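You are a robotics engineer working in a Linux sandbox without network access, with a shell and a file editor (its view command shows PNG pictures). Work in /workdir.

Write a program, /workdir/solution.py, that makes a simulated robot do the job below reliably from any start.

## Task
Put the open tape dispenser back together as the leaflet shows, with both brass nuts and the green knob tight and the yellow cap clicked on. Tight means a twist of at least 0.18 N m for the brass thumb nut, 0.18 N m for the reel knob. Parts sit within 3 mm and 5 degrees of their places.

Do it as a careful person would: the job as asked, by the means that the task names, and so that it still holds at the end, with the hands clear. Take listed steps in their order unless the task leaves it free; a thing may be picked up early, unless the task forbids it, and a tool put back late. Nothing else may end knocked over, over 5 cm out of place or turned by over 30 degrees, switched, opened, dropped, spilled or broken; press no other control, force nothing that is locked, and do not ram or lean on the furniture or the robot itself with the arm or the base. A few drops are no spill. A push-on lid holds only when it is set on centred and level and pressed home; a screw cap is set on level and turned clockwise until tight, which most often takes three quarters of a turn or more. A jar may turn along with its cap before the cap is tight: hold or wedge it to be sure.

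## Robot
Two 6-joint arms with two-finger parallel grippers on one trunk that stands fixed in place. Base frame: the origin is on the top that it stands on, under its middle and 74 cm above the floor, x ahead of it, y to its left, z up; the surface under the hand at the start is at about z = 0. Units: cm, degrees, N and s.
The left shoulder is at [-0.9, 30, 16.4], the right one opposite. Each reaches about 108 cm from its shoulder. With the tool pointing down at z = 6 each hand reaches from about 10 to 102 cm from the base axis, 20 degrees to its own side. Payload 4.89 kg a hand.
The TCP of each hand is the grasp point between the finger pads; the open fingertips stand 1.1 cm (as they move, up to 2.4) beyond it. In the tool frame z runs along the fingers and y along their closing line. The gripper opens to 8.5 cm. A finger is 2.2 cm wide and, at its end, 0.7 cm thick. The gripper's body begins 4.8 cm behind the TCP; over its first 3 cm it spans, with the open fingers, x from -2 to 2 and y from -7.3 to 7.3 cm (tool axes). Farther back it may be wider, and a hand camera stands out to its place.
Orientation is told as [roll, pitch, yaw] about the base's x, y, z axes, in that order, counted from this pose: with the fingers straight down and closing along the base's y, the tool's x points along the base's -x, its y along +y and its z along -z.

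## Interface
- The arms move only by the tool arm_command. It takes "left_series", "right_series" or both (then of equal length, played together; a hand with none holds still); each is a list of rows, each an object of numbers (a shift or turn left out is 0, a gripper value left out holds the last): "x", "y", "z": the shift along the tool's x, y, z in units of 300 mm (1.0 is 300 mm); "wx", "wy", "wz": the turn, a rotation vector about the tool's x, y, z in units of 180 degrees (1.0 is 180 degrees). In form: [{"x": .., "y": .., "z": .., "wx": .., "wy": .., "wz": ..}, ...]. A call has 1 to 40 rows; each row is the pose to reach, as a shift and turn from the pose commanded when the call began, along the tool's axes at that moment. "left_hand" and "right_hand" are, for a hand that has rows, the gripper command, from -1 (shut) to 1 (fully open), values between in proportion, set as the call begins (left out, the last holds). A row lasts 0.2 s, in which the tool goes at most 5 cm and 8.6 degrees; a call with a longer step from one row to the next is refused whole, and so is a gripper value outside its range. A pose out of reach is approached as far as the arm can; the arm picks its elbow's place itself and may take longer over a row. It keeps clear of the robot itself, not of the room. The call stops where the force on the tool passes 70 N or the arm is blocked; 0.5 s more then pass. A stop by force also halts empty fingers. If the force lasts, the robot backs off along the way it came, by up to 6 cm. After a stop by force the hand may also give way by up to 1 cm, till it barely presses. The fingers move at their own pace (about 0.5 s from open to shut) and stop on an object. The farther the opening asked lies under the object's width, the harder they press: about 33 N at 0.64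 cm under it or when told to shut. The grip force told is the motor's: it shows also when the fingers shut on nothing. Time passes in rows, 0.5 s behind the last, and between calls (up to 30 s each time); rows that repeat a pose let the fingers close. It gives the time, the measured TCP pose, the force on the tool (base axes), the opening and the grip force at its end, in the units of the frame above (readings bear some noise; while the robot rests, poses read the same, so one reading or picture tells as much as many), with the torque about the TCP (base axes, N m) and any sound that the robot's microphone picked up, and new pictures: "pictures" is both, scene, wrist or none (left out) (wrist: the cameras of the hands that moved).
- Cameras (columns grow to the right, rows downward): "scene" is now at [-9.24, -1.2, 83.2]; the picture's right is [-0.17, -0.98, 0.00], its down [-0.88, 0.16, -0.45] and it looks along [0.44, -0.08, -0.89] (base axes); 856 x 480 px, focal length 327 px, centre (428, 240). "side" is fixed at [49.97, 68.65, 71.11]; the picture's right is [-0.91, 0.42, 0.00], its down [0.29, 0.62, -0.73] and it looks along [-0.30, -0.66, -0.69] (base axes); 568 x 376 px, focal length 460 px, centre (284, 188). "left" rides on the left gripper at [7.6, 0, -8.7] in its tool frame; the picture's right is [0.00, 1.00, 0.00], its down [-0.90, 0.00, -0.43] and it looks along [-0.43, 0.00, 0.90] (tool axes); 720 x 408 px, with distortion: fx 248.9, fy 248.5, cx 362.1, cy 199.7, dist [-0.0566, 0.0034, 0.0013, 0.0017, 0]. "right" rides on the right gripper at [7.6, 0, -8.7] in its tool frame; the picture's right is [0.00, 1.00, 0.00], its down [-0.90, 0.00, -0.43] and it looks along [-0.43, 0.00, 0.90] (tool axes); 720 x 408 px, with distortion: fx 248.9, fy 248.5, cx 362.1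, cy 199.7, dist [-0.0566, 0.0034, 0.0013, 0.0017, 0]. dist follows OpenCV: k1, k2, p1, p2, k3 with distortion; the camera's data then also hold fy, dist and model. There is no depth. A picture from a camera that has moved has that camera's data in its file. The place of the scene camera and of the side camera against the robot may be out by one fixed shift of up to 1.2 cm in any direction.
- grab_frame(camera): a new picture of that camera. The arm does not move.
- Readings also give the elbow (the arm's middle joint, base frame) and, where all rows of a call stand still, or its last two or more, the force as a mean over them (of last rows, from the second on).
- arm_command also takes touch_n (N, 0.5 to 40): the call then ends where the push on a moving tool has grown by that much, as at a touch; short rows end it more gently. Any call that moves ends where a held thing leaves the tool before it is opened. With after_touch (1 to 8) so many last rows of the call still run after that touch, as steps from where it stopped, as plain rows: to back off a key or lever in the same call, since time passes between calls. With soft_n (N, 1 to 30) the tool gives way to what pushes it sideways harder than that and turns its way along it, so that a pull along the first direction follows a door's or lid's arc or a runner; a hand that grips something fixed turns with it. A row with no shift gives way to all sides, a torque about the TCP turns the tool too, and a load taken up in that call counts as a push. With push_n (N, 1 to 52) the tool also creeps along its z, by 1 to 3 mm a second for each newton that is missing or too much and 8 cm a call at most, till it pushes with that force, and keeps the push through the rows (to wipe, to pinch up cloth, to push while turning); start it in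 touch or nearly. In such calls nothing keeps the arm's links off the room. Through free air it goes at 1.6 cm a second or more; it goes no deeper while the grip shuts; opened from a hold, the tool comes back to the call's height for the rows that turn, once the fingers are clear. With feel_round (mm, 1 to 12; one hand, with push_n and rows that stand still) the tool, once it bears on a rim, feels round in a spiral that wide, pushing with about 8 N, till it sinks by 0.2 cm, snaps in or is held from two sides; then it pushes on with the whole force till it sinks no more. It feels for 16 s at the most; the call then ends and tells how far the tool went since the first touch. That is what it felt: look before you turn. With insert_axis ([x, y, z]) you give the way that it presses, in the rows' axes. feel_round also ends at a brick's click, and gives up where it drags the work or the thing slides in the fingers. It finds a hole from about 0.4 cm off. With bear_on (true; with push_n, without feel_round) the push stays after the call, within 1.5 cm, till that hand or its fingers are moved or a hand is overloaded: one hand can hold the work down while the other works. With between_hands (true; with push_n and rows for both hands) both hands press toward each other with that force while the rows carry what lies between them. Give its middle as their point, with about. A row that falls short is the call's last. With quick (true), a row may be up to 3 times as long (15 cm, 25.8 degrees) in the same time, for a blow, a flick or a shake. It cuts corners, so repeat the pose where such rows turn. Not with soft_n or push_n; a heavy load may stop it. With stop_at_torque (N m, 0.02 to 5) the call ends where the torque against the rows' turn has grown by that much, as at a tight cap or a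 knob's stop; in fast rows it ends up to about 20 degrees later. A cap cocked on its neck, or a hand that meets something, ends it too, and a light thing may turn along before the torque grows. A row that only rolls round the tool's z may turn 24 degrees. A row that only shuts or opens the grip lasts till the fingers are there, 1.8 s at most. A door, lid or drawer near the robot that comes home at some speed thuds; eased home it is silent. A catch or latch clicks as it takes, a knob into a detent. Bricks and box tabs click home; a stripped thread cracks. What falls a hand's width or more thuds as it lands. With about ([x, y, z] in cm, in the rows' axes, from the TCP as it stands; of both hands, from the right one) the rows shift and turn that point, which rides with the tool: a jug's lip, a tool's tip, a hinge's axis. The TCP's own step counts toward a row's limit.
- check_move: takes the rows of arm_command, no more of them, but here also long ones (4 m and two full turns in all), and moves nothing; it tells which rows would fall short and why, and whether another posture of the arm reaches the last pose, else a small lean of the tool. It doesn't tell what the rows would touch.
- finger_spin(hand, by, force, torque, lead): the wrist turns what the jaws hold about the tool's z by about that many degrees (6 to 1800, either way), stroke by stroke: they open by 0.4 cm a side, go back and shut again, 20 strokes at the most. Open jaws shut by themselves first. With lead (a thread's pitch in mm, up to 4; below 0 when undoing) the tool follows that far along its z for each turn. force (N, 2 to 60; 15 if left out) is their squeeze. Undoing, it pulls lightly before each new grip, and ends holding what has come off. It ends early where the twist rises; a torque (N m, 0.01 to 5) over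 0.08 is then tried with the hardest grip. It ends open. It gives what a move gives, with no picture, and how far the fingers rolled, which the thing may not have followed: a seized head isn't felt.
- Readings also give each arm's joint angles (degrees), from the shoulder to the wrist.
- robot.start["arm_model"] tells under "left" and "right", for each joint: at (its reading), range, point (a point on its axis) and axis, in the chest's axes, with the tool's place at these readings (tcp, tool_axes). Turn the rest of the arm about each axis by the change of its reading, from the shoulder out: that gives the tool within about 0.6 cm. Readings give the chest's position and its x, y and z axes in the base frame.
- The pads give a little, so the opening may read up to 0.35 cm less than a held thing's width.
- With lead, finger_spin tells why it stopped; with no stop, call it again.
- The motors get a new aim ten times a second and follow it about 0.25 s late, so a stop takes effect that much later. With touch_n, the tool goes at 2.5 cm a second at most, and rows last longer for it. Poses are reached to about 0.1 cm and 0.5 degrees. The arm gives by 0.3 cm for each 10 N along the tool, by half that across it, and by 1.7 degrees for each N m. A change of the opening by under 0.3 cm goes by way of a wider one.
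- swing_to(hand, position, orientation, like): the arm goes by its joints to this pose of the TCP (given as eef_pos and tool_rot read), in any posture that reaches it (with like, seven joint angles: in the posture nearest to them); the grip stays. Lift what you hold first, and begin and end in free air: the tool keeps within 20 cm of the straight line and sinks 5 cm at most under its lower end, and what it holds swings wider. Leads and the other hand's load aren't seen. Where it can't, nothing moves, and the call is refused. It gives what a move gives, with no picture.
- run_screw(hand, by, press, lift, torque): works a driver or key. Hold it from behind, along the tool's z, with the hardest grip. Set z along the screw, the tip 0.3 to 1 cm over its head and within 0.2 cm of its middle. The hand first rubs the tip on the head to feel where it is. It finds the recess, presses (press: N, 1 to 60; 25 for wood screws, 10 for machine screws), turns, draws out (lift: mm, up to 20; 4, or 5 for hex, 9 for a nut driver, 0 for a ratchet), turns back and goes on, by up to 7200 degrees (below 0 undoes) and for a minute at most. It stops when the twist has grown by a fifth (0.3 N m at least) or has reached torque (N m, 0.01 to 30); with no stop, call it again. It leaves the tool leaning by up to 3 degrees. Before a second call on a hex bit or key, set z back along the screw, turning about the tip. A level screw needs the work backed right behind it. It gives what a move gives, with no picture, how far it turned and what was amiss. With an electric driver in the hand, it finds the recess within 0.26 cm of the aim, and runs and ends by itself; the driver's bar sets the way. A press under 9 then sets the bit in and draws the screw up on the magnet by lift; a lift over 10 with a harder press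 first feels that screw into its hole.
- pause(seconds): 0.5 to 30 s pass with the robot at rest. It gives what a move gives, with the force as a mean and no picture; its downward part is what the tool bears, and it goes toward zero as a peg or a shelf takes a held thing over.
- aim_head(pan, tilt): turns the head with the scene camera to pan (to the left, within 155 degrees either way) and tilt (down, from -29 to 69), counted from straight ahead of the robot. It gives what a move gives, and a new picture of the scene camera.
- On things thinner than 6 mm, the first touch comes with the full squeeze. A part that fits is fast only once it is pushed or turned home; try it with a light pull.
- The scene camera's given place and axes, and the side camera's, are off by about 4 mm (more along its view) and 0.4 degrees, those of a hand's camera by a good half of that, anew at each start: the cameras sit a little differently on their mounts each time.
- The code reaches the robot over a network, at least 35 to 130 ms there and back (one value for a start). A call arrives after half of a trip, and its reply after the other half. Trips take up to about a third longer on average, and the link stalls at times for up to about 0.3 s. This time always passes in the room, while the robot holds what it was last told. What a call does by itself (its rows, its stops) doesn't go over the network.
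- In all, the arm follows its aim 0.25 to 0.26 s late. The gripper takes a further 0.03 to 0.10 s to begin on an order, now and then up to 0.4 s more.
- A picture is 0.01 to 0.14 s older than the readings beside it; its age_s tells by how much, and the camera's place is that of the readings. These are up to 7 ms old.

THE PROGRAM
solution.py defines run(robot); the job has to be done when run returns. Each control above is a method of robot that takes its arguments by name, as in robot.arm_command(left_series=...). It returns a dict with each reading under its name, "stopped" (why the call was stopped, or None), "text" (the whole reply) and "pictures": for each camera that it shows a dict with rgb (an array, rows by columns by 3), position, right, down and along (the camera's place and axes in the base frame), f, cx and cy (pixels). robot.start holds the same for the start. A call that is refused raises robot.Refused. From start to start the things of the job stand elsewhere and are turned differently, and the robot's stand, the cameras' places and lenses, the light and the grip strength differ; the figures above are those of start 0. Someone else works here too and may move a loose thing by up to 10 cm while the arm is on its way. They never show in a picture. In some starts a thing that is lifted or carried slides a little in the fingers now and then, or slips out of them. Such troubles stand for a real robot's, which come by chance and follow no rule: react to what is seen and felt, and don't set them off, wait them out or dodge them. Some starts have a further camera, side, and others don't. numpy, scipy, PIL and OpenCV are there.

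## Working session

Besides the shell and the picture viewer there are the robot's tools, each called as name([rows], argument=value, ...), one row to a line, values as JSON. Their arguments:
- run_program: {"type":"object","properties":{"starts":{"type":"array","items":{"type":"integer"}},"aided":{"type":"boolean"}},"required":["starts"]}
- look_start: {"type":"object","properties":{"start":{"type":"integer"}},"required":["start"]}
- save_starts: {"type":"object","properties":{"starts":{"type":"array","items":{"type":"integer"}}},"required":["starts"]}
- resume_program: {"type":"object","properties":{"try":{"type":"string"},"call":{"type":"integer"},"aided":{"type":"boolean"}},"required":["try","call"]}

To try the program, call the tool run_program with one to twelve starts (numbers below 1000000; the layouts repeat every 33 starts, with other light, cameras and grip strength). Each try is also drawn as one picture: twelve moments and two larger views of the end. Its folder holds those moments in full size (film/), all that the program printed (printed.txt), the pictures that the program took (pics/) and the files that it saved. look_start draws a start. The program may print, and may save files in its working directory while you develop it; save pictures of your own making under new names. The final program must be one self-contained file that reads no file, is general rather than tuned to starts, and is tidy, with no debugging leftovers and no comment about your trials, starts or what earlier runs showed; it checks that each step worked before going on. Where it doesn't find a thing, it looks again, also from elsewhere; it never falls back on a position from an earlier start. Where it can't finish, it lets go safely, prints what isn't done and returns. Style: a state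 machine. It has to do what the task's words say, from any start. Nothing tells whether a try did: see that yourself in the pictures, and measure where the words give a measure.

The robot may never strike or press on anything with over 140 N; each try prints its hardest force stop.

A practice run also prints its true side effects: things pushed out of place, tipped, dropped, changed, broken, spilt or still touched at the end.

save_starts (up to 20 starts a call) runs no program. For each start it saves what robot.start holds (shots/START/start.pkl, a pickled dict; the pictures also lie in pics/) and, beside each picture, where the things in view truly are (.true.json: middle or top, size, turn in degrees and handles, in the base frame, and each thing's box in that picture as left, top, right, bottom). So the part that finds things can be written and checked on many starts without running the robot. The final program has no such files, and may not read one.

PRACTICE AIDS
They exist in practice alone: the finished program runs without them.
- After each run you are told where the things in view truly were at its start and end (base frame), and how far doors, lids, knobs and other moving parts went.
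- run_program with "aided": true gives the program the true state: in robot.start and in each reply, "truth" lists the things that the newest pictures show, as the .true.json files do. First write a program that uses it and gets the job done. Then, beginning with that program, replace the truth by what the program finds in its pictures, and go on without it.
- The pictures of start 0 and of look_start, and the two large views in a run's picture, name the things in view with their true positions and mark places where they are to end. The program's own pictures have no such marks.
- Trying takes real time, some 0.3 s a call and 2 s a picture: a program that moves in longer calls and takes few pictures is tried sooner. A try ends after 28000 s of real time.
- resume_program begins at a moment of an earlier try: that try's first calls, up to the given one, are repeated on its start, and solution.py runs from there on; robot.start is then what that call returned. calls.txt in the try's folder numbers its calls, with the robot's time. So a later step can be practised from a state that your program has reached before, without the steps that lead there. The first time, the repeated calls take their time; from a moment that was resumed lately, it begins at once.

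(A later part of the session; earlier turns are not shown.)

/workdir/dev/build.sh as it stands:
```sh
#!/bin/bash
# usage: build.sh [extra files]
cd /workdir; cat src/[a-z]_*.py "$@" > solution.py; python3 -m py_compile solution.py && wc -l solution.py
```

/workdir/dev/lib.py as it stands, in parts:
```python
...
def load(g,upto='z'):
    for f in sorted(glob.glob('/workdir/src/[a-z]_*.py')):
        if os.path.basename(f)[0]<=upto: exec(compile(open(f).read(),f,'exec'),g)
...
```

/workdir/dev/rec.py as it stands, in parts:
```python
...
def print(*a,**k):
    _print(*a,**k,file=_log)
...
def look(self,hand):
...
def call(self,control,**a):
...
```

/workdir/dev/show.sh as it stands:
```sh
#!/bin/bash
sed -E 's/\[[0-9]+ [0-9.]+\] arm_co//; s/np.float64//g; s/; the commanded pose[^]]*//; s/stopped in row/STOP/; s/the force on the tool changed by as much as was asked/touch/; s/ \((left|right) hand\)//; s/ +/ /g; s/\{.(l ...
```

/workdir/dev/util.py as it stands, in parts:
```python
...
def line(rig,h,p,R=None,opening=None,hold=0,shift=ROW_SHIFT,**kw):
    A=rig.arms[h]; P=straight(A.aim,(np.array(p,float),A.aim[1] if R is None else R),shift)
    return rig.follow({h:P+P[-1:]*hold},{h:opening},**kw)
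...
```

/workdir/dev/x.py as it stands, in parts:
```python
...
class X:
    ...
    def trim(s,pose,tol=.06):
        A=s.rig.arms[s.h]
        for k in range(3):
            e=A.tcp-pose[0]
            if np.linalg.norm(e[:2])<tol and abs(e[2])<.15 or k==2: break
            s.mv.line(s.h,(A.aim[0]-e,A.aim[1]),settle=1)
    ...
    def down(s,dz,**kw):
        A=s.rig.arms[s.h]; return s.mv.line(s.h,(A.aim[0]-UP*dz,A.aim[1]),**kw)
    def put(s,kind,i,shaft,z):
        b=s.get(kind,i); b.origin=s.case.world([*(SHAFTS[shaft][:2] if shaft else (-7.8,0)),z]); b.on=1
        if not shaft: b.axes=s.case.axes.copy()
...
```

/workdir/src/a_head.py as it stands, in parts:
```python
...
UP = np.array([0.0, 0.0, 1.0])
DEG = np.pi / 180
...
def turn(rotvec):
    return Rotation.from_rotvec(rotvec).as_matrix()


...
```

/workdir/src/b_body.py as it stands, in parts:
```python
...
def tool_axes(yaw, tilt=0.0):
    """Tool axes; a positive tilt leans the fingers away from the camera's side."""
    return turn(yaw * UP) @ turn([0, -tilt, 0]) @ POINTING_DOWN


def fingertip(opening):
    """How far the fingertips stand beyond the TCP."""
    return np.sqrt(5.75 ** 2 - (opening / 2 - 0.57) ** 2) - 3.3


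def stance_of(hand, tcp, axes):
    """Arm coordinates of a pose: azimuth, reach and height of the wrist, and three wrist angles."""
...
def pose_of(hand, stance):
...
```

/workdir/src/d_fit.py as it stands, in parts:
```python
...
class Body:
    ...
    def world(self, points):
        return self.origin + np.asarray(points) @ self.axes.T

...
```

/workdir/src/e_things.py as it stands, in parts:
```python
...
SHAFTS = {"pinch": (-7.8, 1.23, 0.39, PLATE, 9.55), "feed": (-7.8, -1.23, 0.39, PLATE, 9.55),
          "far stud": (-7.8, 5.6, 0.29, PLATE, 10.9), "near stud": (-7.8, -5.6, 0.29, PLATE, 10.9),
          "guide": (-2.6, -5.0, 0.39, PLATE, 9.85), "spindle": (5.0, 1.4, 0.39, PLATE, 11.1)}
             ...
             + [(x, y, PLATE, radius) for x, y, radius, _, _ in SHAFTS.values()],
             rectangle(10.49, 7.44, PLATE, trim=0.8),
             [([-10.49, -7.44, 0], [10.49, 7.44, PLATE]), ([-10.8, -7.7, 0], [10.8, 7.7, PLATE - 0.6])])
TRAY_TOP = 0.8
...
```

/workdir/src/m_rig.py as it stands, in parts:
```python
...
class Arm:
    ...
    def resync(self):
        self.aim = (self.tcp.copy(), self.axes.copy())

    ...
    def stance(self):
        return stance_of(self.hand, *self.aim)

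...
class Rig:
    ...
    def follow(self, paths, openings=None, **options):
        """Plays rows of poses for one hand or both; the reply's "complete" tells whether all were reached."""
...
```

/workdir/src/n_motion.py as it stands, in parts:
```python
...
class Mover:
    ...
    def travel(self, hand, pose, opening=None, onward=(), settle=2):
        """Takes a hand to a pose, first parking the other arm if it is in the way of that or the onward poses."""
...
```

```bash
cd /workdir && cat src/m_rig.py src/n_motion.py
```

```text
# ---------------------------------------------------------------- driving the arms

ROW_SHIFT, ROW_TURN, ROWS_PER_CALL = 4.7, 8.2 * DEG, 40


class Arm:
    """What is known of one arm: its measured pose, the pose last commanded, and its camera's correction."""

    def __init__(self, hand, reply):
        self.hand, self.mount = hand, np.zeros(6)
        self.read(reply)
        self.resync()

    def read(self, reply):
        self.tcp = np.array(reply[self.hand + "_eef_pos"], float)
        self.axes = Rotation.from_euler("xyz", reply[self.hand + "_tool_rot"], degrees=True).as_matrix() @ POINTING_DOWN
        self.force = np.array(reply[self.hand + "_force"], float)
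        self.torque = np.array(reply[self.hand + "_ft_torque"], float)
        self.opening = reply[self.hand + "_gripper_width"]
        self.grip_force = reply[self.hand + "_grip_force"]

    def resync(self):
        self.aim = (self.tcp.copy(), self.axes.copy())

    @property
    def stance(self):
        return stance_of(self.hand, *self.aim)

    def rows(self, poses):
        tcp, axes = self.aim
        return [dict(zip(("x", "y", "z", "wx", "wy", "wz"),
                         map(float, [*(p - tcp) @ axes / 30, *Rotation.from_matrix(axes.T @ r).as_rotvec() / np.pi])))
                for p, r in poses]


def straight(start, end, shift=ROW_SHIFT):
    """Rows along a straight line from one pose to another."""
    rotvec = Rotation.from_matrix(end[1] @ start[1].T).as_rotvec()
    count = int(np.ceil(max(np.linalg.norm(end[0] - start[0]) / shift, np.linalg.norm(rotvec) / ROW_TURN, 1e-6)))
    return [(start[0] + (end[0] - start[0]) * k, turn(rotvec * k) @ start[1]) for k in np.arange(1, count + 1) / count]


def sweep(start, end, hand, pace=1.0):
    """Stances, a row apart, that swing the arm round its own foot from one stance to another."""
    shares = np.linspace(0, 1, 13)
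    poses = [pose_of(hand, start + (end - start) * k) for k in shares]
    effort = np.cumsum([0] + [max(np.linalg.norm(b[0] - a[0]) / ROW_SHIFT, angle_between(a[1], b[1]) / ROW_TURN, 1e-6)
                              for a, b in zip(poses, poses[1:])]) / pace
    marks = np.linspace(0, effort[-1], int(np.ceil(effort[-1])) + 1)[1:]
    return [start + (end - start) * k for k in np.interp(marks, effort, shares)]


class Rig:
    """The robot's controls, with the bookkeeping of poses."""

    def __init__(self, robot):
        self.robot = robot
        self.arms = {hand: Arm(hand, robot.start) for hand in HANDS}

    def call(self, control, **arguments):
        reply = getattr(self.robot, control)(**arguments)
        for arm in self.arms.values():
            arm.read(reply)
        return reply

    def follow(self, paths, openings=None, **options):
        """Plays rows of poses for one hand or both; the reply's "complete" tells whether all were reached."""
        length = max(map(len, paths.values()))
        paths = {hand: path + path[-1:] * (length - len(path)) for hand, path in paths.items()}
        grips = {hand + "_hand": float(np.clip(2 * opening / FULL_OPENING - 1, -1, 1))
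                 for hand, opening in (openings or {}).items() if opening is not None}
        for first in range(0, length, ROWS_PER_CALL):
            chunk = {hand: path[first:first + ROWS_PER_CALL] for hand, path in paths.items()}
            series = {hand + "_series": self.arms[hand].rows(path) for hand, path in chunk.items()}
            reply = self.call("arm_command", **series, **grips, **options)
            reply["complete"] = not reply["stopped"] and "out of reach" not in reply["text"]
            for hand, path in chunk.items():
                arm = self.arms[hand]
                arm.aim = path[-1]
                if not reply["complete"] or "push_n" in options or np.linalg.norm(arm.tcp - arm.aim[0]) > 0.6:
                    arm.resync()
            if not reply["complete"]:
                break
        return reply

    def balls(self, hand):
        return arm_balls(hand, self.arms[hand].stance)

    def look(self, hand):
        picture = self.robot.grab_frame(camera=hand)["pictures"][hand]
        other = HANDS[1 - HANDS.index(hand)]
        in_the_way = np.vstack([HEAD_POLE + [0, 0, 0, 1.5], *self.balls(hand)[:2], *self.balls(other)])
        return View(hand, picture, self.arms[hand].mount, self.arms[hand].opening, in_the_way)


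# ---------------------------------------------------------------- finding a way

def other(hand):
    return HANDS[1 - HANDS.index(hand)]


@functools.lru_cache(maxsize=None)
def hand_cloud(opening):
    """Points, in tool axes, on the faces of the gripper and its camera."""
    points = []
    for low, high in gripper_boxes(opening):
        spacing = 0.5 if high[2] > -2 else 1.1
        grid = np.stack(np.meshgrid(*(np.linspace(a, b, int((b - a) / spacing) + 2) for a, b in zip(low, high))), -1)
        points.append(grid[((grid == low) | (grid == high)).any(-1)])
    return np.vstack(points)


def room_distance(points, bodies):
    """The distance of each point from the nearest of these bodies."""
    return np.min([body.distance(points) for body in bodies] + [np.full(len(points), 99.0)], axis=0)


def robot_gap(hand, stance, other_stance=None):
    """How far an arm stays from itself, the head's pole and the other arm."""
    if not in_range(stance):
        return -9.0
    upper, fore, lower = arm_balls(hand, stance)
    around = [HEAD_POLE] + ([] if other_stance is None else list(arm_balls(other(hand), other_stance)))
    return min(gap(np.vstack([upper[5:], fore, lower]), np.vstack(around)), gap(lower[3:], np.vstack([upper, fore[:8]])),
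               gap(lower[:3], upper))


SURE_GAP = 2.8
PARKING = [np.array([azimuth * DEG, 44.0, 38.0, np.pi / 2, 0, 0]) for azimuth in (50, 90, 125, 160)]


class NoWay(Exception):
    """An arm cannot get where it is asked to."""


class Mover:
    """Moves the arms through free air, clear of the robot and of the bodies that `obstacles` lists."""

    def __init__(self, rig, obstacles):
        self.rig, self.obstacles = rig, obstacles
        self.load = {hand: np.zeros((0, 4)) for hand in HANDS}

    def air_gap(self, hand, stance, opening, bodies):
        """How far an arm and its load stay from the bodies and the bench."""
        tcp, axes = pose_of(hand, stance)
        tips = [[0, side * (opening / 2 + 0.4), z, radius] for side in (1, -1) for z, radius in ((1.2, 1.3), (-2, 2.4))]
        carried = np.vstack([tips, self.load[hand]])
        balls = np.vstack([*arm_balls(hand, stance)[1:], np.column_stack([tcp + carried[:, :3] @ axes.T, carried[:, 3]])])
        return (np.minimum(room_distance(balls[:, :3], bodies), balls[:, 2]) - balls[:, 3]).min()

    def route(self, hand, goal, opening, other_stance):
        """Stances that lead to the goal, first up, then across and then down; None if there are none."""
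        start, bodies = self.rig.arms[hand].stance, self.obstacles()
        robot_need = min(SURE_GAP, robot_gap(hand, start, other_stance), robot_gap(hand, goal, other_stance)) - 0.3
        ends = [pose_of(hand, stance)[0][2] for stance in (start, goal)]
        for height, reach, upright in itertools.product((0, 12, 17, 22, 28, 36), (0, 40, 52), (False, True)):
            first, last = (stance + [0, 0, max(height - z, 0), 0, 0, 0] for stance, z in zip((start, goal), ends))
            between = [np.array([*stance[:3], np.pi / 2, 0, stance[5]]) if upright else stance.copy() for stance in (first, last)]
            for stance in between:
                stance[1] = max(stance[1], reach)
            corners = [start, first, *between, last, goal]
            legs = [sweep(a, b, hand) if np.abs(a - b).max() > 1e-6 else [] for a, b in zip(corners, corners[1:])]
            across = [first] + sum(legs[1:4], [])
            if (all(self.air_gap(hand, stance, opening, bodies) > 1.5 for stance in across[::-1])
                    and all(robot_gap(hand, stance, other_stance) > robot_need for stance in sum(legs, []))):
                return sum(legs, []) or [goal]
        return None

    def _play(self, hand, stances, opening, settle):
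        poses = [pose_of(hand, stance) for stance in stances]
        reply = self.rig.follow({hand: poses + poses[-1:] * settle}, {hand: opening})
        if not reply["complete"]:
            raise NoWay(reply["stopped"] or "out of reach")

    def travel(self, hand, pose, opening=None, onward=(), settle=2):
        """Takes a hand to a pose, first parking the other arm if it is in the way of that or the onward poses."""
        goals, idle = [stance_of(hand, *each) for each in (pose, *onward)], self.rig.arms[other(hand)]
        width = max(self.rig.arms[hand].opening, opening or 0)
        places = [idle.stance] + PARKING
        gaps = [min(SURE_GAP, *(robot_gap(hand, goal, place) for goal in goals)) for place in places]
        for choice in np.argsort(-np.round(gaps, 1), kind="stable"):
            way = gaps[choice] > 0 and self.route(hand, goals[0], width, places[choice])
            if way and choice > 0:
                retreat = self.route(idle.hand, places[choice], idle.opening, self.rig.arms[hand].stance)
                if not retreat:
                    continue
                self._play(idle.hand, retreat, None, 0)
            if way:
                return self._play(hand, way, opening, settle)
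        raise NoWay("no free way")

    def line(self, hand, pose, opening=None, settle=0, shift=ROW_SHIFT, **options):
        """Moves a hand along a straight line, without any check."""
        poses = straight(self.rig.arms[hand].aim, pose, shift)
        return self.rig.follow({hand: poses + poses[-1:] * settle}, {hand: opening}, **options)
```

```bash
cd /workdir && cat dev/x.py dev/rec.py dev/util.py dev/lib.py dev/T10.py dev/v.py; cat dev/t9.py
```

```text
def eye_pose(target,dist,yaw,tilt=0,up=12):
    R=tool_axes(yaw*DEG,tilt*DEG); a=(25.5-up)*DEG
    return np.array(target,float)-R@np.array([-np.sin(a),0,np.cos(a)])*dist-R@CAMERA_PLACE,R
def world10(robot):
    rig=Rig(robot); B=truth_bodies(T10)
    bar=[b for b in B if b.kind=='bar'][0]
    extra=[Body(TRAY,[bar.origin[0]-6.8,bar.origin[1],0]),Body(LEAFLET,[54.5,5,0],LEAFLET_LEAN),Body(Shape(blocks=[([52,45,0],[75,75,15])]),[0,0,0])]
    held=[]
    mv=Mover(rig,lambda:[b for b in B+extra if b not in held])
    return rig,B,mv,held

GRIP={'bush':(1.6,.2),'sleeve':(1.6,2.0),'feed':(2.36,1.0),'pinch':(2.4,1.0),'spool':(2.6,.3),'nut':(2.55,.25),'knob':(3.45,.25),'cap':(1.6,.35),'hub':(2.58,2.75),'flange':(3.8,.5),'bar':(2.6,-.05),'roll':(1.45,1.25)}
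class X:
    def __init__(s,robot):
        s.rig,s.B,s.mv,s.held=world10(robot); s.case=[b for b in s.B if b.kind=='case'][0]; s.robot=robot
        s.rig.arms['right'].mount[:]=[-0.22,-0.015,-0.72,0,-.001,0]; s.rig.arms['left'].mount[:]=[.151,.17,.096,.00067,.00031,.00047]
    def get(s,kind,i=0): return [b for b in s.B if b.kind==kind][i]
    def grasp_pose(s,b,R):
        w,tz=GRIP[b.kind]; p=b.origin+UP*tz-R[:,2]*fingertip(w)
        if b.kind=='roll': p=p+R[:,1]*4.55
        return p,R
    def pick(s,b,hands=HANDS,tilts=(0,),yaws=None):
        w,tz=GRIP[b.kind]; op=w+1.4; others=[o for o in s.mv.obstacles() if o is not b and np.linalg.norm(o.origin-b.origin)<45]
        C=[]
        for h in hands:
          for tilt in tilts:
            for yaw in (yaws or range(-180,180,15)):
                p,R=s.grasp_pose(b,tool_axes(yaw*DEG,tilt*DEG)); q=stance_of(h,p,R)
                g=min(robot_gap(h,q,PARKING[2]),robot_gap(h,stance_of(h,p+UP*8,R),PARKING[2]))
                if g<.5: continue
                c=room_distance(p+hand_cloud(round(op,1))@R.T,others).min()
                C.append((min(c,.6)*5+min(g,4)*.2-abs(q[5])*.3-q[1]*.02-abs(tilt)*.05,h,yaw,tilt,c,g))
        C.sort(reverse=True); print(b.kind,C[0]); _,h,yaw,tilt,c,g=C[0]; R=tool_axes(yaw*DEG,tilt*DEG); A=s.rig.arms[h]
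        p,R=s.grasp_pose(b,R); top=b.shape.points[:,2].max()
        s.mv.travel(h,(p+UP*(top-tz+3.5),R),op+1.5,[(p,R)]); v=s.rig.look(h); o=b.origin.copy()
        adjust([b],[v],(6,4,2,1.5,1.5)); print('refit',b.origin-o)
        p,R=s.grasp_pose(b,R); s.mv.line(h,(p+UP*(top-tz+.8),R),op,settle=1); e=A.tcp-A.aim[0]
        s.mv.line(h,(p-e,R),touch_n=5,settle=1); s.h=h; s.trim((p,R),.08)
        s.mv.line(h,A.aim,0,settle=3); s.held.append(b)
        s.rel=((b.origin-A.tcp)@A.axes,A.axes.T@b.axes); s.h=h; s.b=b; print('rel',s.rel[0])
        s.mv.line(h,(p+UP*(4+top),R),settle=0)
        s.mv.load[h]=np.array([[*(s.rel[0]+s.rel[1]@UP*top/2),min(2,max(b.shape.points[:,:2].max(),top/2))]])
    def trim(s,pose,tol=.06):
        A=s.rig.arms[s.h]
        for k in range(3):
            e=A.tcp-pose[0]
            if np.linalg.norm(e[:2])<tol and abs(e[2])<.15 or k==2: break
            s.mv.line(s.h,(A.aim[0]-e,A.aim[1]),settle=1)
    def holding(s,h,b,rel):
        A=s.rig.arms[h]; s.h=h; s.b=b; s.rel=(np.array(rel),A.axes.T@b.axes); s.held.append(b)
    def down(s,dz,**kw):
        A=s.rig.arms[s.h]; return s.mv.line(s.h,(A.aim[0]-UP*dz,A.aim[1]),**kw)
    def put(s,kind,i,shaft,z):
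        b=s.get(kind,i); b.origin=s.case.world([*(SHAFTS[shaft][:2] if shaft else (-7.8,0)),z]); b.on=1
        if not shaft: b.axes=s.case.axes.copy()
    def inhand(s,v):
        A=s.rig.arms[s.h]; b=s.b; b.origin=A.tcp+A.axes@s.rel[0]; b.axes=A.axes@s.rel[1]
        keep=v.clear; v.clear=np.ones_like(keep); sh=b.shape
        adjust([b],[v],(6,4,2,1.5,1.5)); v.clear=keep
        rel=((b.origin-A.tcp)@A.axes,A.axes.T@b.axes); print('inhand change',rel[0]-s.rel[0]); s.rel=rel
    def target(s,xy,z,R):
        return s.case.world([*xy,z])-R@s.rel[0],R
    def hover(s,xy,z,yaw,tilt=0):
        R=s.case.axes@tool_axes(yaw*DEG,tilt*DEG); s.R=R
        s.mv.travel(s.h,s.target(xy,z+2.5,R)); v=s.rig.look(s.h); s.inhand(v); o=s.case.world([*xy,0])
        adjust([s.case],[v],(4,3,2,1.5,1.5),others=[s.b]+[b for b in s.B if getattr(b,'on',0)]); print('case',s.case.world([*xy,0])-o,np.arctan2(s.case.axes[1,0],s.case.axes[0,0])/DEG)
    def where(s,xy):
        A=s.rig.arms[s.h]; q=s.case.local(A.tcp+A.axes@s.rel[0])-[*xy,0]; print('   part at',q); return q
    def release(s,xy,z,op):
        A=s.rig.arms[s.h]; s.mv.line(s.h,A.aim,op,settle=2); s.mv.line(s.h,(A.aim[0]*[1,1,0]+UP*17,A.aim[1]),settle=2)
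        s.b.origin=s.case.world([*xy,z]); s.b.on=1; s.held.clear(); s.mv.load[s.h]=np.zeros((0,4))
    def engage(s,xy,top,yaw,tilt=0):
        s.hover(xy,top,yaw,tilt); A=s.rig.arms[s.h]; t=s.target(xy,top+.35,s.R)
        s.mv.line(s.h,(t[0]-(A.tcp-A.aim[0]),t[1]),settle=1); s.trim(t); return s.where(xy)
    def insert(s,b,shaft,z,yaw,tilt=0,top=None,force=8,release=True):
        xy=np.array(SHAFTS[shaft][:2] if shaft else (-7.8,0)); top=top or SHAFTS[shaft][4]; q=s.engage(xy,top,yaw,tilt)
        r=s.down(q[2]-z+.3,touch_n=force,settle=1); q=s.where(xy)
        if q[2]>z+.25:
            r=s.rig.follow({s.h:[s.rig.arms[s.h].aim]*2},push_n=force+2,feel_round=4); q=s.where(xy)
        if release: s.release(xy,z,GRIP[b.kind][0]+.8)
# ---- development recorder
import pickle, time, json
np.set_printoptions(suppress=True,precision=3,linewidth=200)
_log=open('log.txt','w',buffering=1); _print=print
def print(*a,**k):
    _print(*a,**k,file=_log)
_look=Rig.look; _n=[0]; T0=time.time()
def look(self,hand):
    box={}
    g=self.robot.grab_frame
    class P:
        def grab_frame(s,camera):
            box['r']=g(camera=camera); return box['r']
    rob=self.robot; self.robot=P()
    v=_look(self,hand); self.robot=rob
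    r=box['r']; p=dict(r['pictures'][hand]); p['rgb']=cv2.imencode('.png',p['rgb'])[1]
    pickle.dump(dict(hand=hand,pic=p,truth=r.get('truth'),mount=self.arms[hand].mount.copy(),arms={h:(a.tcp,a.axes,a.opening,a.aim) for h,a in self.arms.items()},t=getattr(self,'t',0)),open('v%03d.pkl'%_n[0],'wb'))
    print('view',_n[0],hand); v.n=_n[0]; _n[0]+=1
    return v
Rig.look=look
_call=Rig.call; _c=[0]
def call(self,control,**a):
    t=time.time(); r=_call(self,control,**a); self.t=r['time']
    hs=[h for h in HANDS if h+'_series' in a] or [a.get('hand','left')]
    opt={k:(round(v,2) if isinstance(v,float) else v) for k,v in a.items() if not k.endswith('_series')}
    extra=[l for l in r['text'].split('\n') if not l.startswith(('time','left_','right_','chest','head','truth')) and 'allow a turn' not in l]
    for h in hs:
        A=self.arms[h]
        print('  %.1f %s%s n%d %s -> %s %s F%s T%s w%.2f g%.0f %s'%(r["time"],"" if control=="arm_command" else control+" ",h[0],len(a.get(h+'_series',[])),opt,A.tcp,r[h+'_tool_rot'],A.force,A.torque,A.opening,A.grip_force,extra or ''))
    return r
Rig.call=call
def goto(rig,h,p,R,opening=None,hold=2,**kw):
    A=rig.arms[h]; P=[pose_of(h,k) for k in sweep(A.stance,stance_of(h,np.array(p,float),R),h)]
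    return rig.follow({h:P+P[-1:]*hold},{h:opening},**kw)
def line(rig,h,p,R=None,opening=None,hold=0,shift=ROW_SHIFT,**kw):
    A=rig.arms[h]; P=straight(A.aim,(np.array(p,float),A.aim[1] if R is None else R),shift)
    return rig.follow({h:P+P[-1:]*hold},{h:opening},**kw)
def peek(rig,h,target,dist,yaw,tilt=0,up=12,opening=None):
    R=tool_axes(yaw*DEG,tilt*DEG); a=(25.5-up)*DEG
    p=np.array(target,float)-R@np.array([-np.sin(a),0,np.cos(a)])*dist-R@CAMERA_PLACE
    q=stance_of(h,p,R); print('peek',target,p,in_range(q))
    if not in_range(q): return
    goto(rig,h,p,R,opening); return rig.look(h)
KEY={'bush':'bush','nut':'nut','bar':'bar','spool':'spool','case':'case','sleeve':'sleeve','flange':'flange','hub':'hub','knob':'knob','feed':'feed','pinch':'pinch','cap':'cap','roll':'roll'}
def kind_of(name):
    w=name.split()
    if 'feed' in w: return 'feed'
    if 'pinch' in w: return 'pinch'
    return KEY.get(w[-1])
def truth_bodies(truth):
    out={}
    for t in truth:
        k=kind_of(t['name'])
        if k is None or abs(t['centre'][1])>64: continue
        if k=='case': b=Body(CASE,[*t['centre'][:2],0],turn(t['yaw']*DEG*UP),(1,1,0,0,0,.05))
        elif k=='bar': b=Body(SHAPES[k],[*t['centre'][:2],2.0],turn(t['yaw']*DEG*UP),(1,1,0,0,0,.05))
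        else: b=Body(SHAPES[k],[*t['centre'][:2],t['foot_top_z'][0]])
        b.kind=k; b.tilt=t['tilt']; b.true=np.array(t['centre']); b.t=t
        out[(k,tuple(t['centre']))]=b
    return list(out.values())
import glob,os
def load(g,upto='z'):
    for f in sorted(glob.glob('/workdir/src/[a-z]_*.py')):
        if os.path.basename(f)[0]<=upto: exec(compile(open(f).read(),f,'exec'),g)
import pickle, cv2, numpy as np
np.set_printoptions(suppress=True,precision=3,linewidth=200)
def getview(g,f,mounts=None):
    d=pickle.load(open(f,'rb')); p=dict(d['pic']); p['rgb']=cv2.imdecode(p['rgb'],1)
    hand=d['hand']; B=[g['HEAD_POLE']+[0,0,0,1.5]]
    for h,(tcp,axes,w,aim) in d['arms'].items():
        b=g['arm_balls'](h,g['stance_of'](h,tcp,axes)); B+=list(b if h!=hand else b[:2])
    v=g['View'](hand,p,d['mount'].copy() if mounts is None else mounts[hand],d['arms'][hand][2],np.vstack(B))
    v.truth=d['truth']; v.arm=d['arms'][hand]; v.rec=d
    return v
def sheet(ims,cols,path):
    from PIL import Image
    h=max(i.shape[0] for i in ims); w=max(i.shape[1] for i in ims)
    W=np.zeros((h*((len(ims)+cols-1)//cols),w*cols,3),np.uint8)
    for k,i in enumerate(ims):
        if i.ndim==2: i=np.dstack([i]*3)
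        W[k//cols*h:k//cols*h+i.shape[0],k%cols*w:k%cols*w+i.shape[1]]=np.clip(i,0,255)
    Image.fromarray(W).save('/workdir/pics/'+path)
def overlay(v,bodies,ctr=None,w=300,h=220,z=2.6,others=(),col=(255,0,0)):
    c=np.array([360,200]) if ctr is None else v.project(np.array(ctr,float)); x0=int(np.clip(c[0]-w/2,0,720-w)); y0=int(np.clip(c[1]-h/2,0,408-h))
    im=cv2.resize(v.rgb[y0:y0+h,x0:x0+w],None,fx=z,fy=z,interpolation=cv2.INTER_CUBIC)
    for b in bodies:
        for p in (b.edges(v,others)[1]-[x0,y0]+.5)*z-.5: cv2.circle(im,tuple(int(k) for k in np.rint(p)),1,col,-1)
    return im
T10=[{'name': 'brass bush', 'centre': [33.7, 47.3, 0.5], 'yaw': -68.0, 'tilt': 0, 'foot_top_z': [0.0, 0.9]}, {'name': 'brass bush', 'centre': [49.0, 42.0, 0.5], 'yaw': -84.0, 'tilt': 0, 'foot_top_z': [0.0, 0.9]}, {'name': 'brass thumb nut', 'centre': [36.2, 39.0, 1.6], 'yaw': 107.0, 'tilt': 0, 'foot_top_z': [0.8, 2.3]}, {'name': 'brass thumb nut', 'centre': [46.0, 8.7, 0.8], 'yaw': 108.0, 'tilt': 0, 'foot_top_z': [0.0, 1.5]}, {'name': 'bridge bar', 'centre': [40.7, 32.0, 2.3], 'yaw': 0.0, 'tilt': 0, 'foot_top_z': [2.0, 2.6]}, {'name': 'guide spool', 'centre': [23.9, 15.9, 2.0], 'yaw': 116.0, 'tilt': 0, 'foot_top_z': [0.0, 3.9]}, {'name': 'open dispenser case', 'centre': [34.8, 5.0, 5.6], 'yaw': -90.0, 'tilt': 0, 'foot_top_z': [0.0, 11.1]}, {'name': 'pillar sleeve', 'centre': [8.1, 28.3, 2.0], 'yaw': 172.0, 'tilt': 0, 'foot_top_z': [0.0, 4.0]}, {'name': 'pillar sleeve', 'centre': [34.5, 31.4, 2.8], 'yaw': -116.0, 'tilt': 0, 'foot_top_z': [0.8, 4.8]}, {'name': 'reel flange', 'centre': [15.2, -27.9, 0.8], 'yaw': -115.0, 'tilt': 0, 'foot_top_z': [0.0, 1.5]}, {'name': 'reel hub', 'centre': [37.3, -15.9, 2.3], 'yaw': 145.0, 'tilt': 0, 'foot_top_z': [0.0, 4.6]}, {'name': 'reel knob', 'centre':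 [50.1, -17.0, 0.8], 'yaw': -45.0, 'tilt': 0, 'foot_top_z': [0.0, 1.6]}, {'name': 'ribbed feed roller', 'centre': [46.3, -4.7, 1.5], 'yaw': -149.0, 'tilt': 0, 'foot_top_z': [0.0, 3.0]}, {'name': 'rubber pinch roller', 'centre': [15.4, -2.1, 1.5], 'yaw': 168.0, 'tilt': 0, 'foot_top_z': [0.0, 3.0]}, {'name': 'shaft cap', 'centre': [20.0, -17.9, 0.7], 'yaw': -92.0, 'tilt': 0, 'foot_top_z': [0.0, 1.5]}, {'name': 'small tape roll', 'centre': [46.1, -35.2, 1.0], 'yaw': -175.0, 'tilt': 0, 'foot_top_z': [0.0, 2.0]}]
import sys; sys.path[:0]=['/workdir/dev']
import lib,pickle,cv2,numpy as np
# v.py run zoom x0 y0 w h cols idx...
run=sys.argv[1]; z=float(sys.argv[2]); x0,y0,w,h,cols=map(int,sys.argv[3:8]); ims=[]
for i in sys.argv[8:]:
    r=run
    if ':' in i: r,i=i.split(':')
    im=cv2.imdecode(pickle.load(open('/workdir/runs/%s/v%03d.pkl'%(r,int(i)),'rb'))['pic']['rgb'],1)
    im=cv2.resize(im[y0:y0+h,x0:x0+w],None,fx=z,fy=z,interpolation=cv2.INTER_CUBIC if z>1 else cv2.INTER_AREA); cv2.putText(im,i,(3,18),0,.6,(255,0,255),2); ims.append(im)
lib.sheet(ims,cols,'a.png')
def run(robot):
    x=X(robot); rig=x.rig; x.h='left'; A=rig.arms['left']; x.case.origin[1]+=.15
    x.put('bush',0,'feed',5); x.put('bush',1,'pinch',5); x.put('feed',0,'feed',5.9); x.put('pinch',0,'pinch',5.9); x.put('sleeve',0,'near stud',5); x.put('sleeve',1,'far stud',5); x.put('bar',0,None,9); x.put('nut',0,'far stud',9.6); x.put('nut',1,'near stud',9.6)
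    for k in range(3):
        r=rig.call('finger_spin',hand='left',by=1800,force=15,lead=1.0,torque=.3); A.resync()
        print({k:v for k,v in r.items() if k not in('text','pictures','truth') and not k.startswith(('right','chest'))}); 
        if r['fingers rolled']<1795: break
    x.mv.line('left',A.aim,0,settle=3)
    for k in range(3):
        p,R=A.aim; r=rig.follow({'left':[(p,R@turn(UP*a*DEG)) for a in (1,2,3,3,3)]},stop_at_torque=.3)
    x.mv.line('left',A.aim,3.6,settle=2); x.down(-4)
    b=x.get('spool'); x.pick(b); x.insert(b,'guide',5,0)
    b=x.get('cap'); x.pick(b); xy=np.array(SHAFTS['guide'][:2]); x.engage(xy,9.85,90); A=rig.arms[x.h]
    x.down(1.6,touch_n=4,settle=1); x.where(xy)
    for f in (8,16,24,32):
        r=rig.follow({x.h:[A.aim]*5},push_n=f); x.where(xy)
    rig.look(x.h); x.release(xy,8.95,2.4); rig.look(x.h)
```

View /workdir/start0/pics/000_scene.png

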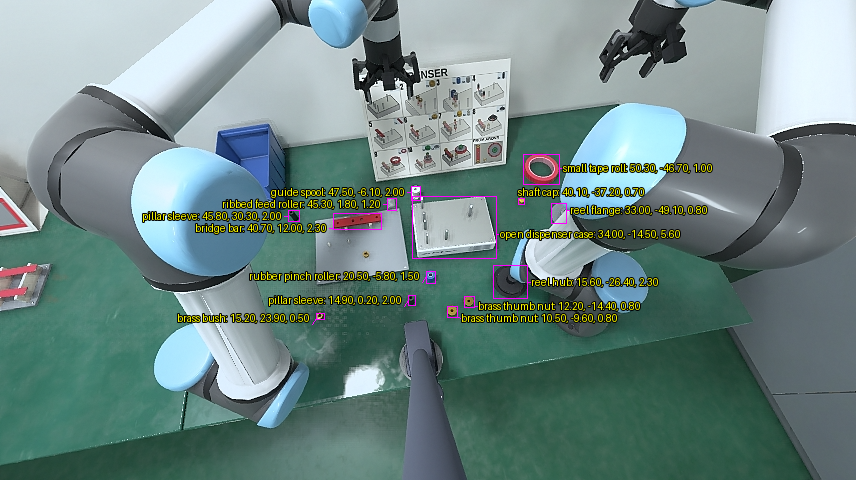

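```bash
cd /workdir && ls runs/017_start10 runs/017_start10/* | head -60; tail -30 runs/017_start10/calls.txt | cut -c1-200; dev/show.sh runs/017_start10/log.txt 220 | head -40; cat truthlib.py
```

```text
runs/017_start10/calls.txt
runs/017_start10/film.png
runs/017_start10/log.txt
runs/017_start10/printed.txt
runs/017_start10/solution.py
runs/017_start10/v000.pkl
runs/017_start10/v001.pkl
runs/017_start10/v002.pkl
runs/017_start10/v003.pkl
runs/017_start10/v004.pkl
runs/017_start10/v005.pkl

runs/017_start10:
calls.txt
film
film.png
log.txt
pics
printed.txt
solution.py
v000.pkl
v001.pkl
v002.pkl
v003.pkl
v004.pkl
v005.pkl

runs/017_start10/film:
00_366s.png
01_428s.png
02_428s.png
03_454s.png
04_454s.png
05_514s.png
06_514s.png
07_541s.png
08_541s.png
09_570s.png
10_570s.png
11_578s.png

runs/017_start10/pics:
240_left.json
240_left.png
247_left.json
247_left.png
256_left.json
256_left.png
262_left.json
262_left.png
271_left.json
271_left.png
274_left.json
274_left.png
196 533.1 s arm_command
197 534.8 s arm_command
198 535.8 s arm_command
199 538.8 s arm_command
200 538.9 s grab_frame
201 540.2 s arm_command
202 541.3 s arm_command
203 547.2 s arm_command
204 548.6 s arm_command
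205 550.1 s arm_command
206 552.8 s arm_command
207 555.2 s arm_command
208 555.3 s grab_frame
209 556.5 s arm_command
210 558.0 s arm_command
211 559.6 s arm_command
212 560.6 s arm_command
213 563.3 s arm_command
214 563.4 s grab_frame
215 564.7 s arm_command
216 565.7 s arm_command
217 567.2 s arm_command
218 568.8 s arm_command
219 570.4 s arm_command
220 572.0 s arm_command
221 573.6 s arm_command
222 573.8 s grab_frame
223 576.2 s arm_command
224 577.7 s arm_command
225 577.8 s grab_frame
 513.5 finger_spin l n0 {'hand': 'left', 'by': 1800, 'force': 15, 'lead': 1.0, 'torque': 0.3} -> [29.11 13.03 13.23] [0.3, 0.4, 179.9] F[0.3 1.3 -0.6] T[-0.01 0.01 -0.03] w3.83 g0 ['fingers rolled: 1080.0', 'strokes: 7']
{'stopped': None, 'time': 513.5, 'left_eef_pos': [29.11, 13.03, 13.23], 'left_tool_rot': [0.3, 0.4, 179.9], 'left_force': [0.3, 1.3, -0.6], 'left_mean force': [0.03, -0.1, 0.14], 'left_ft_torque': [-0.01, 0.01, -0.03], '
 515.2 l n4 h-1.0 -> [29.1 13.04 13.24] [0.3, 0.3, 179.9] F[-0.9 0.7 0.4] T[0.07 -0.02 0.04] w2.53 g34 
 516.8 l n5 {'stop_at_torque': 0.3} -> [29.1 13.04 13.24] [0.2, 0.3, 177.0] F[-1. 0.4 -0.4] T[0.01 0.01 0.06] w2.53 g35 
 518.4 l n5 {'stop_at_torque': 0.3} -> [29.1 13.04 13.24] [0.2, 0.3, 173.9] F[0.4 0.4 0.4] T[0.01 0.01 0.03] w2.53 g35 
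 520.0 l n5 {'stop_at_torque': 0.3} -> [29.1 13.04 13.24] [0.2, 0.3, 170.9] F[-1.3 0. 2.8] T[0.02 0.02 0.01] w2.53 g35 
 521.5 l n3 h-0.15 -> [29.1 13.04 13.11] [0.2, 0.3, 170.9] F[-0.8 -0.7 0. ] T[-0.04 -0.02 -0.02] w3.64 g0 
 522.3 l n1 -> [29.05 13.16 17.21] [0.3, 0.5, 170.9] F[0.1 -0.1 0. ] T[-0.01 0. 0.01] w3.64 g0 
spool ((-1.1754294445987794), 'left', -60, 0, (-0.24952603803418394), (9.675525734192224))
 528.1 l n20 h0.29 -> [23.87 16.17 9.91] [0.0, 0.0, -60.1] F[0.2 0.4 -0.7] T[-0.02 0.02 -0.01] w5.53 g0 
view 0 left
refit [-0.043 0.056 0. ]
 529.5 l n2 h-0.06 -> [23.84 16.19 7.13] [0.0, 0.1, -60.2] F[0.5 0.3 -0.8] T[-0.02 0.01 0.01] w4.04 g0 
 532.1 l n2 {'touch_n': 5} -> [23.9 16. 2.55] [0.0, 0.1, -60.1] F[0.2 -0.6 0. ] T[0. 0.03 0.01] w4.00 g0 
 533.1 l n2 -> [23.86 15.91 2.75] [0.0, 0.0, -60.2] F[0.3 0.4 0. ] T[0.02 0. 0. ] w4.06 g0 
 534.8 l n4 h-1.0 -> [23.86 15.91 2.75] [0.0, 0.0, -60.1] F[0.7 0.4 0.7] T[0.03 0.02 -0.02] w2.62 g35 
rel [0.041 0.02 2.75 ]
 535.8 l n2 -> [23.76 16.01 10.65] [0.0, 0.1, -60.1] F[-0.4 -0.4 0.2] T[0. 0.03 0. ] w2.62 g34 
 538.8 l n9 -> [29.71 7.65 14.86] [-0.1, 0.2, -90.2] F[0.7 -0.1 -0.2] T[0.02 -0.03 -0.03] w2.62 g35 
view 1 left
inhand change [0.044 -0.052 0. ]
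case [-0.245 0.036 0. ] -90.32391142775467
 540.2 l n2 -> [29.54 7.72 13.06] [-0.1, 0.2, -90.2] F[0.5 0. -0.2] T[-0.01 -0.02 0.02] w2.62 g34 
 part at [-0.028 -0.052 10.31 ]
 541.3 l n3 {'touch_n': 8} -> [29.54 7.71 12.64] [-0.1, 0.2, -90.2] F[0.8 0. 1. ] T[0.03 0. 0. ] w2.62 g35 ["STOP 1: touch]
 part at [-0.018 -0.052 9.89 ]
 547.2 l n2 {'push_n': 10, 'feel_round': 4} -> [29.7 7.83 7.75] [-0.2, -0.1, -90.2] F[-0.5 0.4 0. ] T[-0.01 0.01 -0.01] w2.62 g35 ['went: [0.15, 0.12, -4.89]', 'STOP 2: it sank and bears again, or is held from two sides]
 part at [-0.125 0.103 5. ]
 548.6 l n3 h-0.2 -> [29.71 7.83 7.74] [-0.2, -0.1, -90.2] F[0.7 0.1 -0.1] T[0.02 0.02 0. ] w3.36 g0 
 550.1 l n4 -> [29.78 7.83 16.98] [-0.1, -0.1, -90.2] F[-0.4 0.2 0.6] T[0.03 0.02 0. ] w3.36 g0 
cap ((2.576465595760323), 'left', -60, 0, (4.023527729601002), (12.515544857069845))
 552.8 r n7 -> [19.36 -85.86 30.49] [0.1, 0.3, -90.0] F[-0.4 -0.5 0.3] T[0. 0. 0.01] w2.36 g0 
 555.2 l n9 h0.06 -> [20. -18.31 7.49] [0.0, -0.1, -60.3] F[-0.5 -0.2 0.6] T[-0.03 0.03 -0.03] w4.46 g0 
view 2 left
refit [-0.073 -0.013 0. ]
 556.5 l n2 h-0.29 -> [19.97 -17.96 4.66] [0.0, -0.2, -59.8] F[-1. -0.5 0.5] T[0.01 0.01 0.01] w2.95 g0 
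 558.0 l n2 {'touch_n': 5} -> [19.91 -17.87 2.71] [0.0, -0.2, -59.8] F[0. 0.1 0. ] T[-0.01 0. 0. ] w2.95 g0 
 559.6 l n4 h-1.0 -> [19.91 -17.88 2.73] [0.0, -0.2, -59.8] F[-0.9 0.3 1. ] T[0.01 -0.02 0.03] w1.61 g35 
rel [-0.028 -0.002 2.73 ]
 560.6 l n2 -> [19.97 -18.01 8.1 ] [0.0, -0.2, -59.8] F[0.5 -0.4 -0.3] T[-0.01 -0.01 0. ] w1.61 g35 
import json,glob
def things(s):
    T={}
    for f in glob.glob(f'/workdir/shots/{s}/pics/*.true.json'):
        for t in json.load(open(f))['things']:
            T[(t['name'],tuple(t['centre']))]=t
    return [T[k] for k in sorted(T)]
```

```bash
cd /workdir && python3 - <<'E'
import pickle
s=pickle.load(open('shots/0/start.pkl','rb'))
print(s.keys())
m=s['arm_model']['left']
for k,v in m.items(): print(k,v)
E
sed -i 's/rectangle(10.49, 7.44, PLATE, trim=0.8),/rectangle(10.68, 7.6, PLATE - 0.45, trim=1.0),/; s/(\[-10.49, -7.44, 0\], \[10.49, 7.44, PLATE\]), (\[-10.8, -7.7, 0\], \[10.8, 7.7, PLATE - 0.6\])/([-10.2, -7.15, 0], [10.2, 7.15, PLATE]), ([-10.68, -7.6, 0], [10.68, 7.6, PLATE - 0.45])/' src/e_things.py; sed -n 15,20p src/e_things.py; dev/show.sh runs/017_start10/log.txt 200 | tail -22
```

```text
dict_keys(['stopped', 'text', 'time', 'left_eef_pos', 'left_tool_rot', 'left_force', 'left_ft_torque', 'left_gripper_width', 'left_grip_force', 'left_joint angles', 'left_elbow', 'right_eef_pos', 'right_tool_rot', 'right_force', 'right_ft_torque', 'right_gripper_width', 'right_grip_force', 'right_joint angles', 'right_elbow', 'chest position', 'chest axes', 'head pan, tilt', 'pictures', 'arm_model'])
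at [29.89, 22.49, 0.0, 68.99, 91.5, 90.0, 29.92]
range [[-170.0, 170.0], [-95.0, 112.0], [0.0, 0.0], [2.0, 164.0], [-66.0, 273.0], [-170.0, 170.0], [-175.0, 175.0]]
point [[6.0, 42.0, 0.0], [-0.88, 30.04, 0.0], [-0.88, 30.04, 0.0], [19.75, 33.29, 39.27], [53.72, 13.76, 38.25], [47.39, 2.75, 38.25], [56.06, -2.24, 28.26]]
axis [[0.0, 0.0, -1.0], [0.4984, 0.867, 0.0], [0.0, 0.0, 0.0], [0.4984, 0.867, 0.0], [-0.4984, -0.867, 0.0], [0.867, -0.4984, 0.0002], [-0.0001, 0.0002, 1.0]]
slides [False, False, False, False, False, False, False]
tcp [56.06, -2.24, 14.05]
tool_axes [[-1.0, -0.0004, -0.0001], [-0.0004, 1.0, -0.0002], [0.0001, -0.0002, -1.0]]
          "guide": (-2.6, -5.0, 0.39, PLATE, 9.85), "spindle": (5.0, 1.4, 0.39, PLATE, 11.1)}
CASE = Shape([(x, y, radius, foot, top - 0.16) for x, y, radius, foot, top in SHAFTS.values()],
             [(x, y, top, 0.08 + 0.4 * radius) for x, y, radius, _, top in SHAFTS.values()]
             + [(x, y, PLATE, radius) for x, y, radius, _, _ in SHAFTS.values()],
             rectangle(10.68, 7.6, PLATE - 0.45, trim=1.0),
             [([-10.2, -7.15, 0], [10.2, 7.15, PLATE]), ([-10.68, -7.6, 0], [10.68, 7.6, PLATE - 0.45])])
 560.6 l n2 -> [19.97 -18.01 8.1 ] [0.0, -0.2, -59.8] F[0.5 -0.4 -0.3] T[-0.01 -0.01 0. ] w1.61 g35 
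 563.3 l n10 -> [29.43 7.92 14.96] [-0.2, -0.2, -0.5] F[-0.5 0.1 0.2] T[0. -0.01 0.02] w1.61 g35 
view 3 left
inhand change [-0.02 0.018 0. ]
case [0.149 0.078 0. ] -90.29246429677315
 564.7 l n2 -> [29.68 7.91 13.02] [-0.2, -0.2, -0.5] F[0.2 0. 0. ] T[-0.02 -0.04 -0.01] w1.61 g35 
 565.7 l n2 -> [29.67 7.81 12.92] [-0.2, -0.1, -0.5] F[0. 0.2 0.3] T[-0.02 -0.02 -0.02] w1.61 g35 
 part at [0.047 0.018 10.19 ]
 567.2 l n2 {'touch_n': 4} -> [29.62 7.83 11.71] [0.1, -0.1, -0.5] F[-0.1 2.2 -0.5] T[-0.01 -0.03 0. ] w1.61 g35 ['heard: snap', "STOP 2: touch]
 part at [0.013 -0.032 8.98 ]
 568.8 l n5 {'push_n': 8} -> [29.62 7.83 11.71] [0.1, -0.1, -0.5] F[-3. 3.9 8.6] T[0.07 0.01 -0.02] w1.61 g35 
 part at [0.013 -0.032 8.98 ]
 570.4 l n5 {'push_n': 16} -> [29.62 7.83 11.71] [0.2, -0.1, -0.5] F[-3.9 3.6 17. ] T[0.12 0.08 -0.03] w1.61 g35 
 part at [0.008 -0.032 8.98 ]
 572.0 l n5 {'push_n': 24} -> [29.63 7.83 11.67] [0.1, -0.2, -0.5] F[-4.4 4.6 23.1] T[0.11 0.08 -0.06] w1.61 g35 
 part at [0.013 -0.018 8.94 ]
 573.6 l n5 {'push_n': 32} -> [29.73 7.82 11.31] [0.0, -0.2, -0.6] F[-6.5 7.3 29.1] T[0.14 0.14 -0.05] w1.61 g35 
 part at [0.027 0.083 8.58 ]
view 4 left
 576.2 l n3 h-0.44 -> [29.73 7.78 11.43] [0.1, -0.1, -0.5] F[0.3 0.4 0.5] T[0.04 -0.01 0.02] w2.43 g0 ['heard: pop']
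 577.7 l n4 -> [29.63 7.81 15.87] [0.1, -0.1, -0.5] F[-0.5 -0.4 -0.3] T[-0.01 0.03 -0.01] w2.43 g0 
view 5 left
```

```bash
cd /workdir && cat > dev/t10.py <<'E'
def run(robot):
    x=X(robot); rig=x.rig; x.h='left'; A=rig.arms['left']; x.case.origin+=[-.05,.2,0]
    x.put('bush',0,'feed',5); x.put('bush',1,'pinch',5); x.put('feed',0,'feed',5.9); x.put('pinch',0,'pinch',5.9); x.put('sleeve',0,'near stud',5); x.put('sleeve',1,'far stud',5); x.put('bar',0,None,9); x.put('nut',0,'far stud',9.6); x.put('nut',1,'near stud',9.6)
    x.put('spool',0,'guide',5); x.put('cap',0,'guide',8.98)
    g=x.case.world([*SHAFTS['guide'][:2],0])
    x.mv.line('left',(g+UP*15,A.aim[1]),0,settle=3); x.trim((g+UP*15,A.aim[1]))
    x.down(3,touch_n=3,settle=1); print('tip',A.tcp[2]-fingertip(0))
    for f in (6,12,18):
        rig.follow({'left':[A.aim]*4},push_n=f); print('tip',A.tcp[2]-fingertip(0))
    x.down(-4,settle=1); rig.look('left')
    # near nut with own turning
    def nut(name,R0):
        p=x.case.world([*SHAFTS[name][:2],9.6+.3+fingertip(2.55)])
        q=stance_of('left',p,R0); q[5]=-160*DEG; p,R=pose_of('left',q)
        x.mv.travel('left',(p+UP*4,R),3.8); x.mv.line('left',(p,R),touch_n=6,settle=1); x.trim((p,R)); return p,R
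    p,R=nut('near stud',tool_axes(0.))
    x.mv.line('left',A.aim,0,settle=3)
    print('roll',A.stance[5]/DEG)
    for k in range(14):
        p,R=A.aim; r=rig.follow({'left':[(p,R@turn(UP*a*DEG)) for a in (5,10,15,20,20,20)]},stop_at_torque=.25)
        if r['stopped']: break
    for k in range(4):
        p,R=A.aim; r=rig.follow({'left':[(p,R@turn(UP*a*DEG)) for a in (1,1,1,1)]}); print(r['left_joint angles'][-1])
        if abs(A.torque[2])>.4: break
    x.mv.line('left',A.aim,3.8,settle=2); x.down(-5)
    p,R=nut('far stud',tool_axes(0.))
    for k in range(3):
        r=rig.call('finger_spin',hand='left',by=1800,force=15,lead=1.0,torque=.3); A.resync()
        print(r['text'])
        if r['stopped']: break
    x.down(-5)
E
dev/build.sh dev/rec.py dev/util.py dev/T10.py dev/x.py dev/t10.py
```

```text
793 solution.py
```

resume_program(try="017_start10", call=225)

```text
start 10: the program ran to its end; ended at 659 s after 38 calls; force stops 0; side effects: none; picture: runs/018_start10/film.png
truly, at the start (base frame, cm): open dispenser case middle [34.8, 5.0, 5.6], turned -90.0 degrees; brass bush middle [33.7, 47.3, 0.5], turned -68.0 degrees; pillar sleeve middle [34.5, 31.4, 2.8], turned -116.0 degrees; brass bush middle [49.0, 42.0, 0.5], turned -84.0 degrees; pillar sleeve middle [8.1, 28.3, 2.0], turned 172.0 degrees; ribbed feed roller middle [46.3, -4.7, 1.5], turned -149.0 degrees; rubber pinch roller middle [15.4, -2.1, 1.5], turned 168.0 degrees; bridge bar middle [40.7, 32.0, 2.3], turned 0.0 degrees; guide spool middle [23.9, 15.9, 2.0], turned 116.0 degrees; reel hub middle [37.3, -15.9, 2.3], turned 145.0 degrees; small tape roll middle [46.1, -35.2, 1.0], turned -175.0 degrees; reel flange middle [15.2, -27.9, 0.8], turned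 -115.0 degrees; brass thumb nut middle [36.2, 39.0, 1.6], turned 107.0 degrees; brass thumb nut middle [46.0, 8.7, 0.8], turned 108.0 degrees; shaft cap middle [20.0, -17.9, 0.7], turned -92.0 degrees; reel knob middle [50.1, -17.0, 0.8], turned -45.0 degrees
truly, at the end (base frame, cm): open dispenser case middle [36.0, 6.8, 5.6], turned -84.0 degrees; pillar sleeve middle [40.8, 15.1, 7.0], turned -108.0 degrees; pillar sleeve middle [29.7, 14.0, 7.0], turned 118.0 degrees; ribbed feed roller middle [34.1, 14.4, 7.4], turned -158.0 degrees; rubber pinch roller middle [36.5, 14.7, 7.4], turned -126.0 degrees; bridge bar middle [35.2, 14.6, 9.3], turned -84.0 degrees; guide spool middle [30.8, 8.9, 7.0], turned 93.0 degrees; reel hub middle [37.3, -15.9, 2.3], turned 145.0 degrees; small tape roll middle [46.1, -35.2, 1.0], turned -175.0 degrees; reel flange middle [15.2, -27.9, 0.8], turned -115.0 degrees; brass thumb nut middle [40.8, 15.1, 10.3], turned 48.0 degrees; brass thumb nut middle [29.7, 14.0, 10.6], turned 73.0 degrees; shaft cap middle [30.8, 8.9, 9.7], turned -18.0 degrees; reel knob middle [50.1, -17.0, 0.8], turned -45.0 degrees; dispenser leaflet middle [64.2, 5.0, 13.3], turned -90.0 degrees
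```

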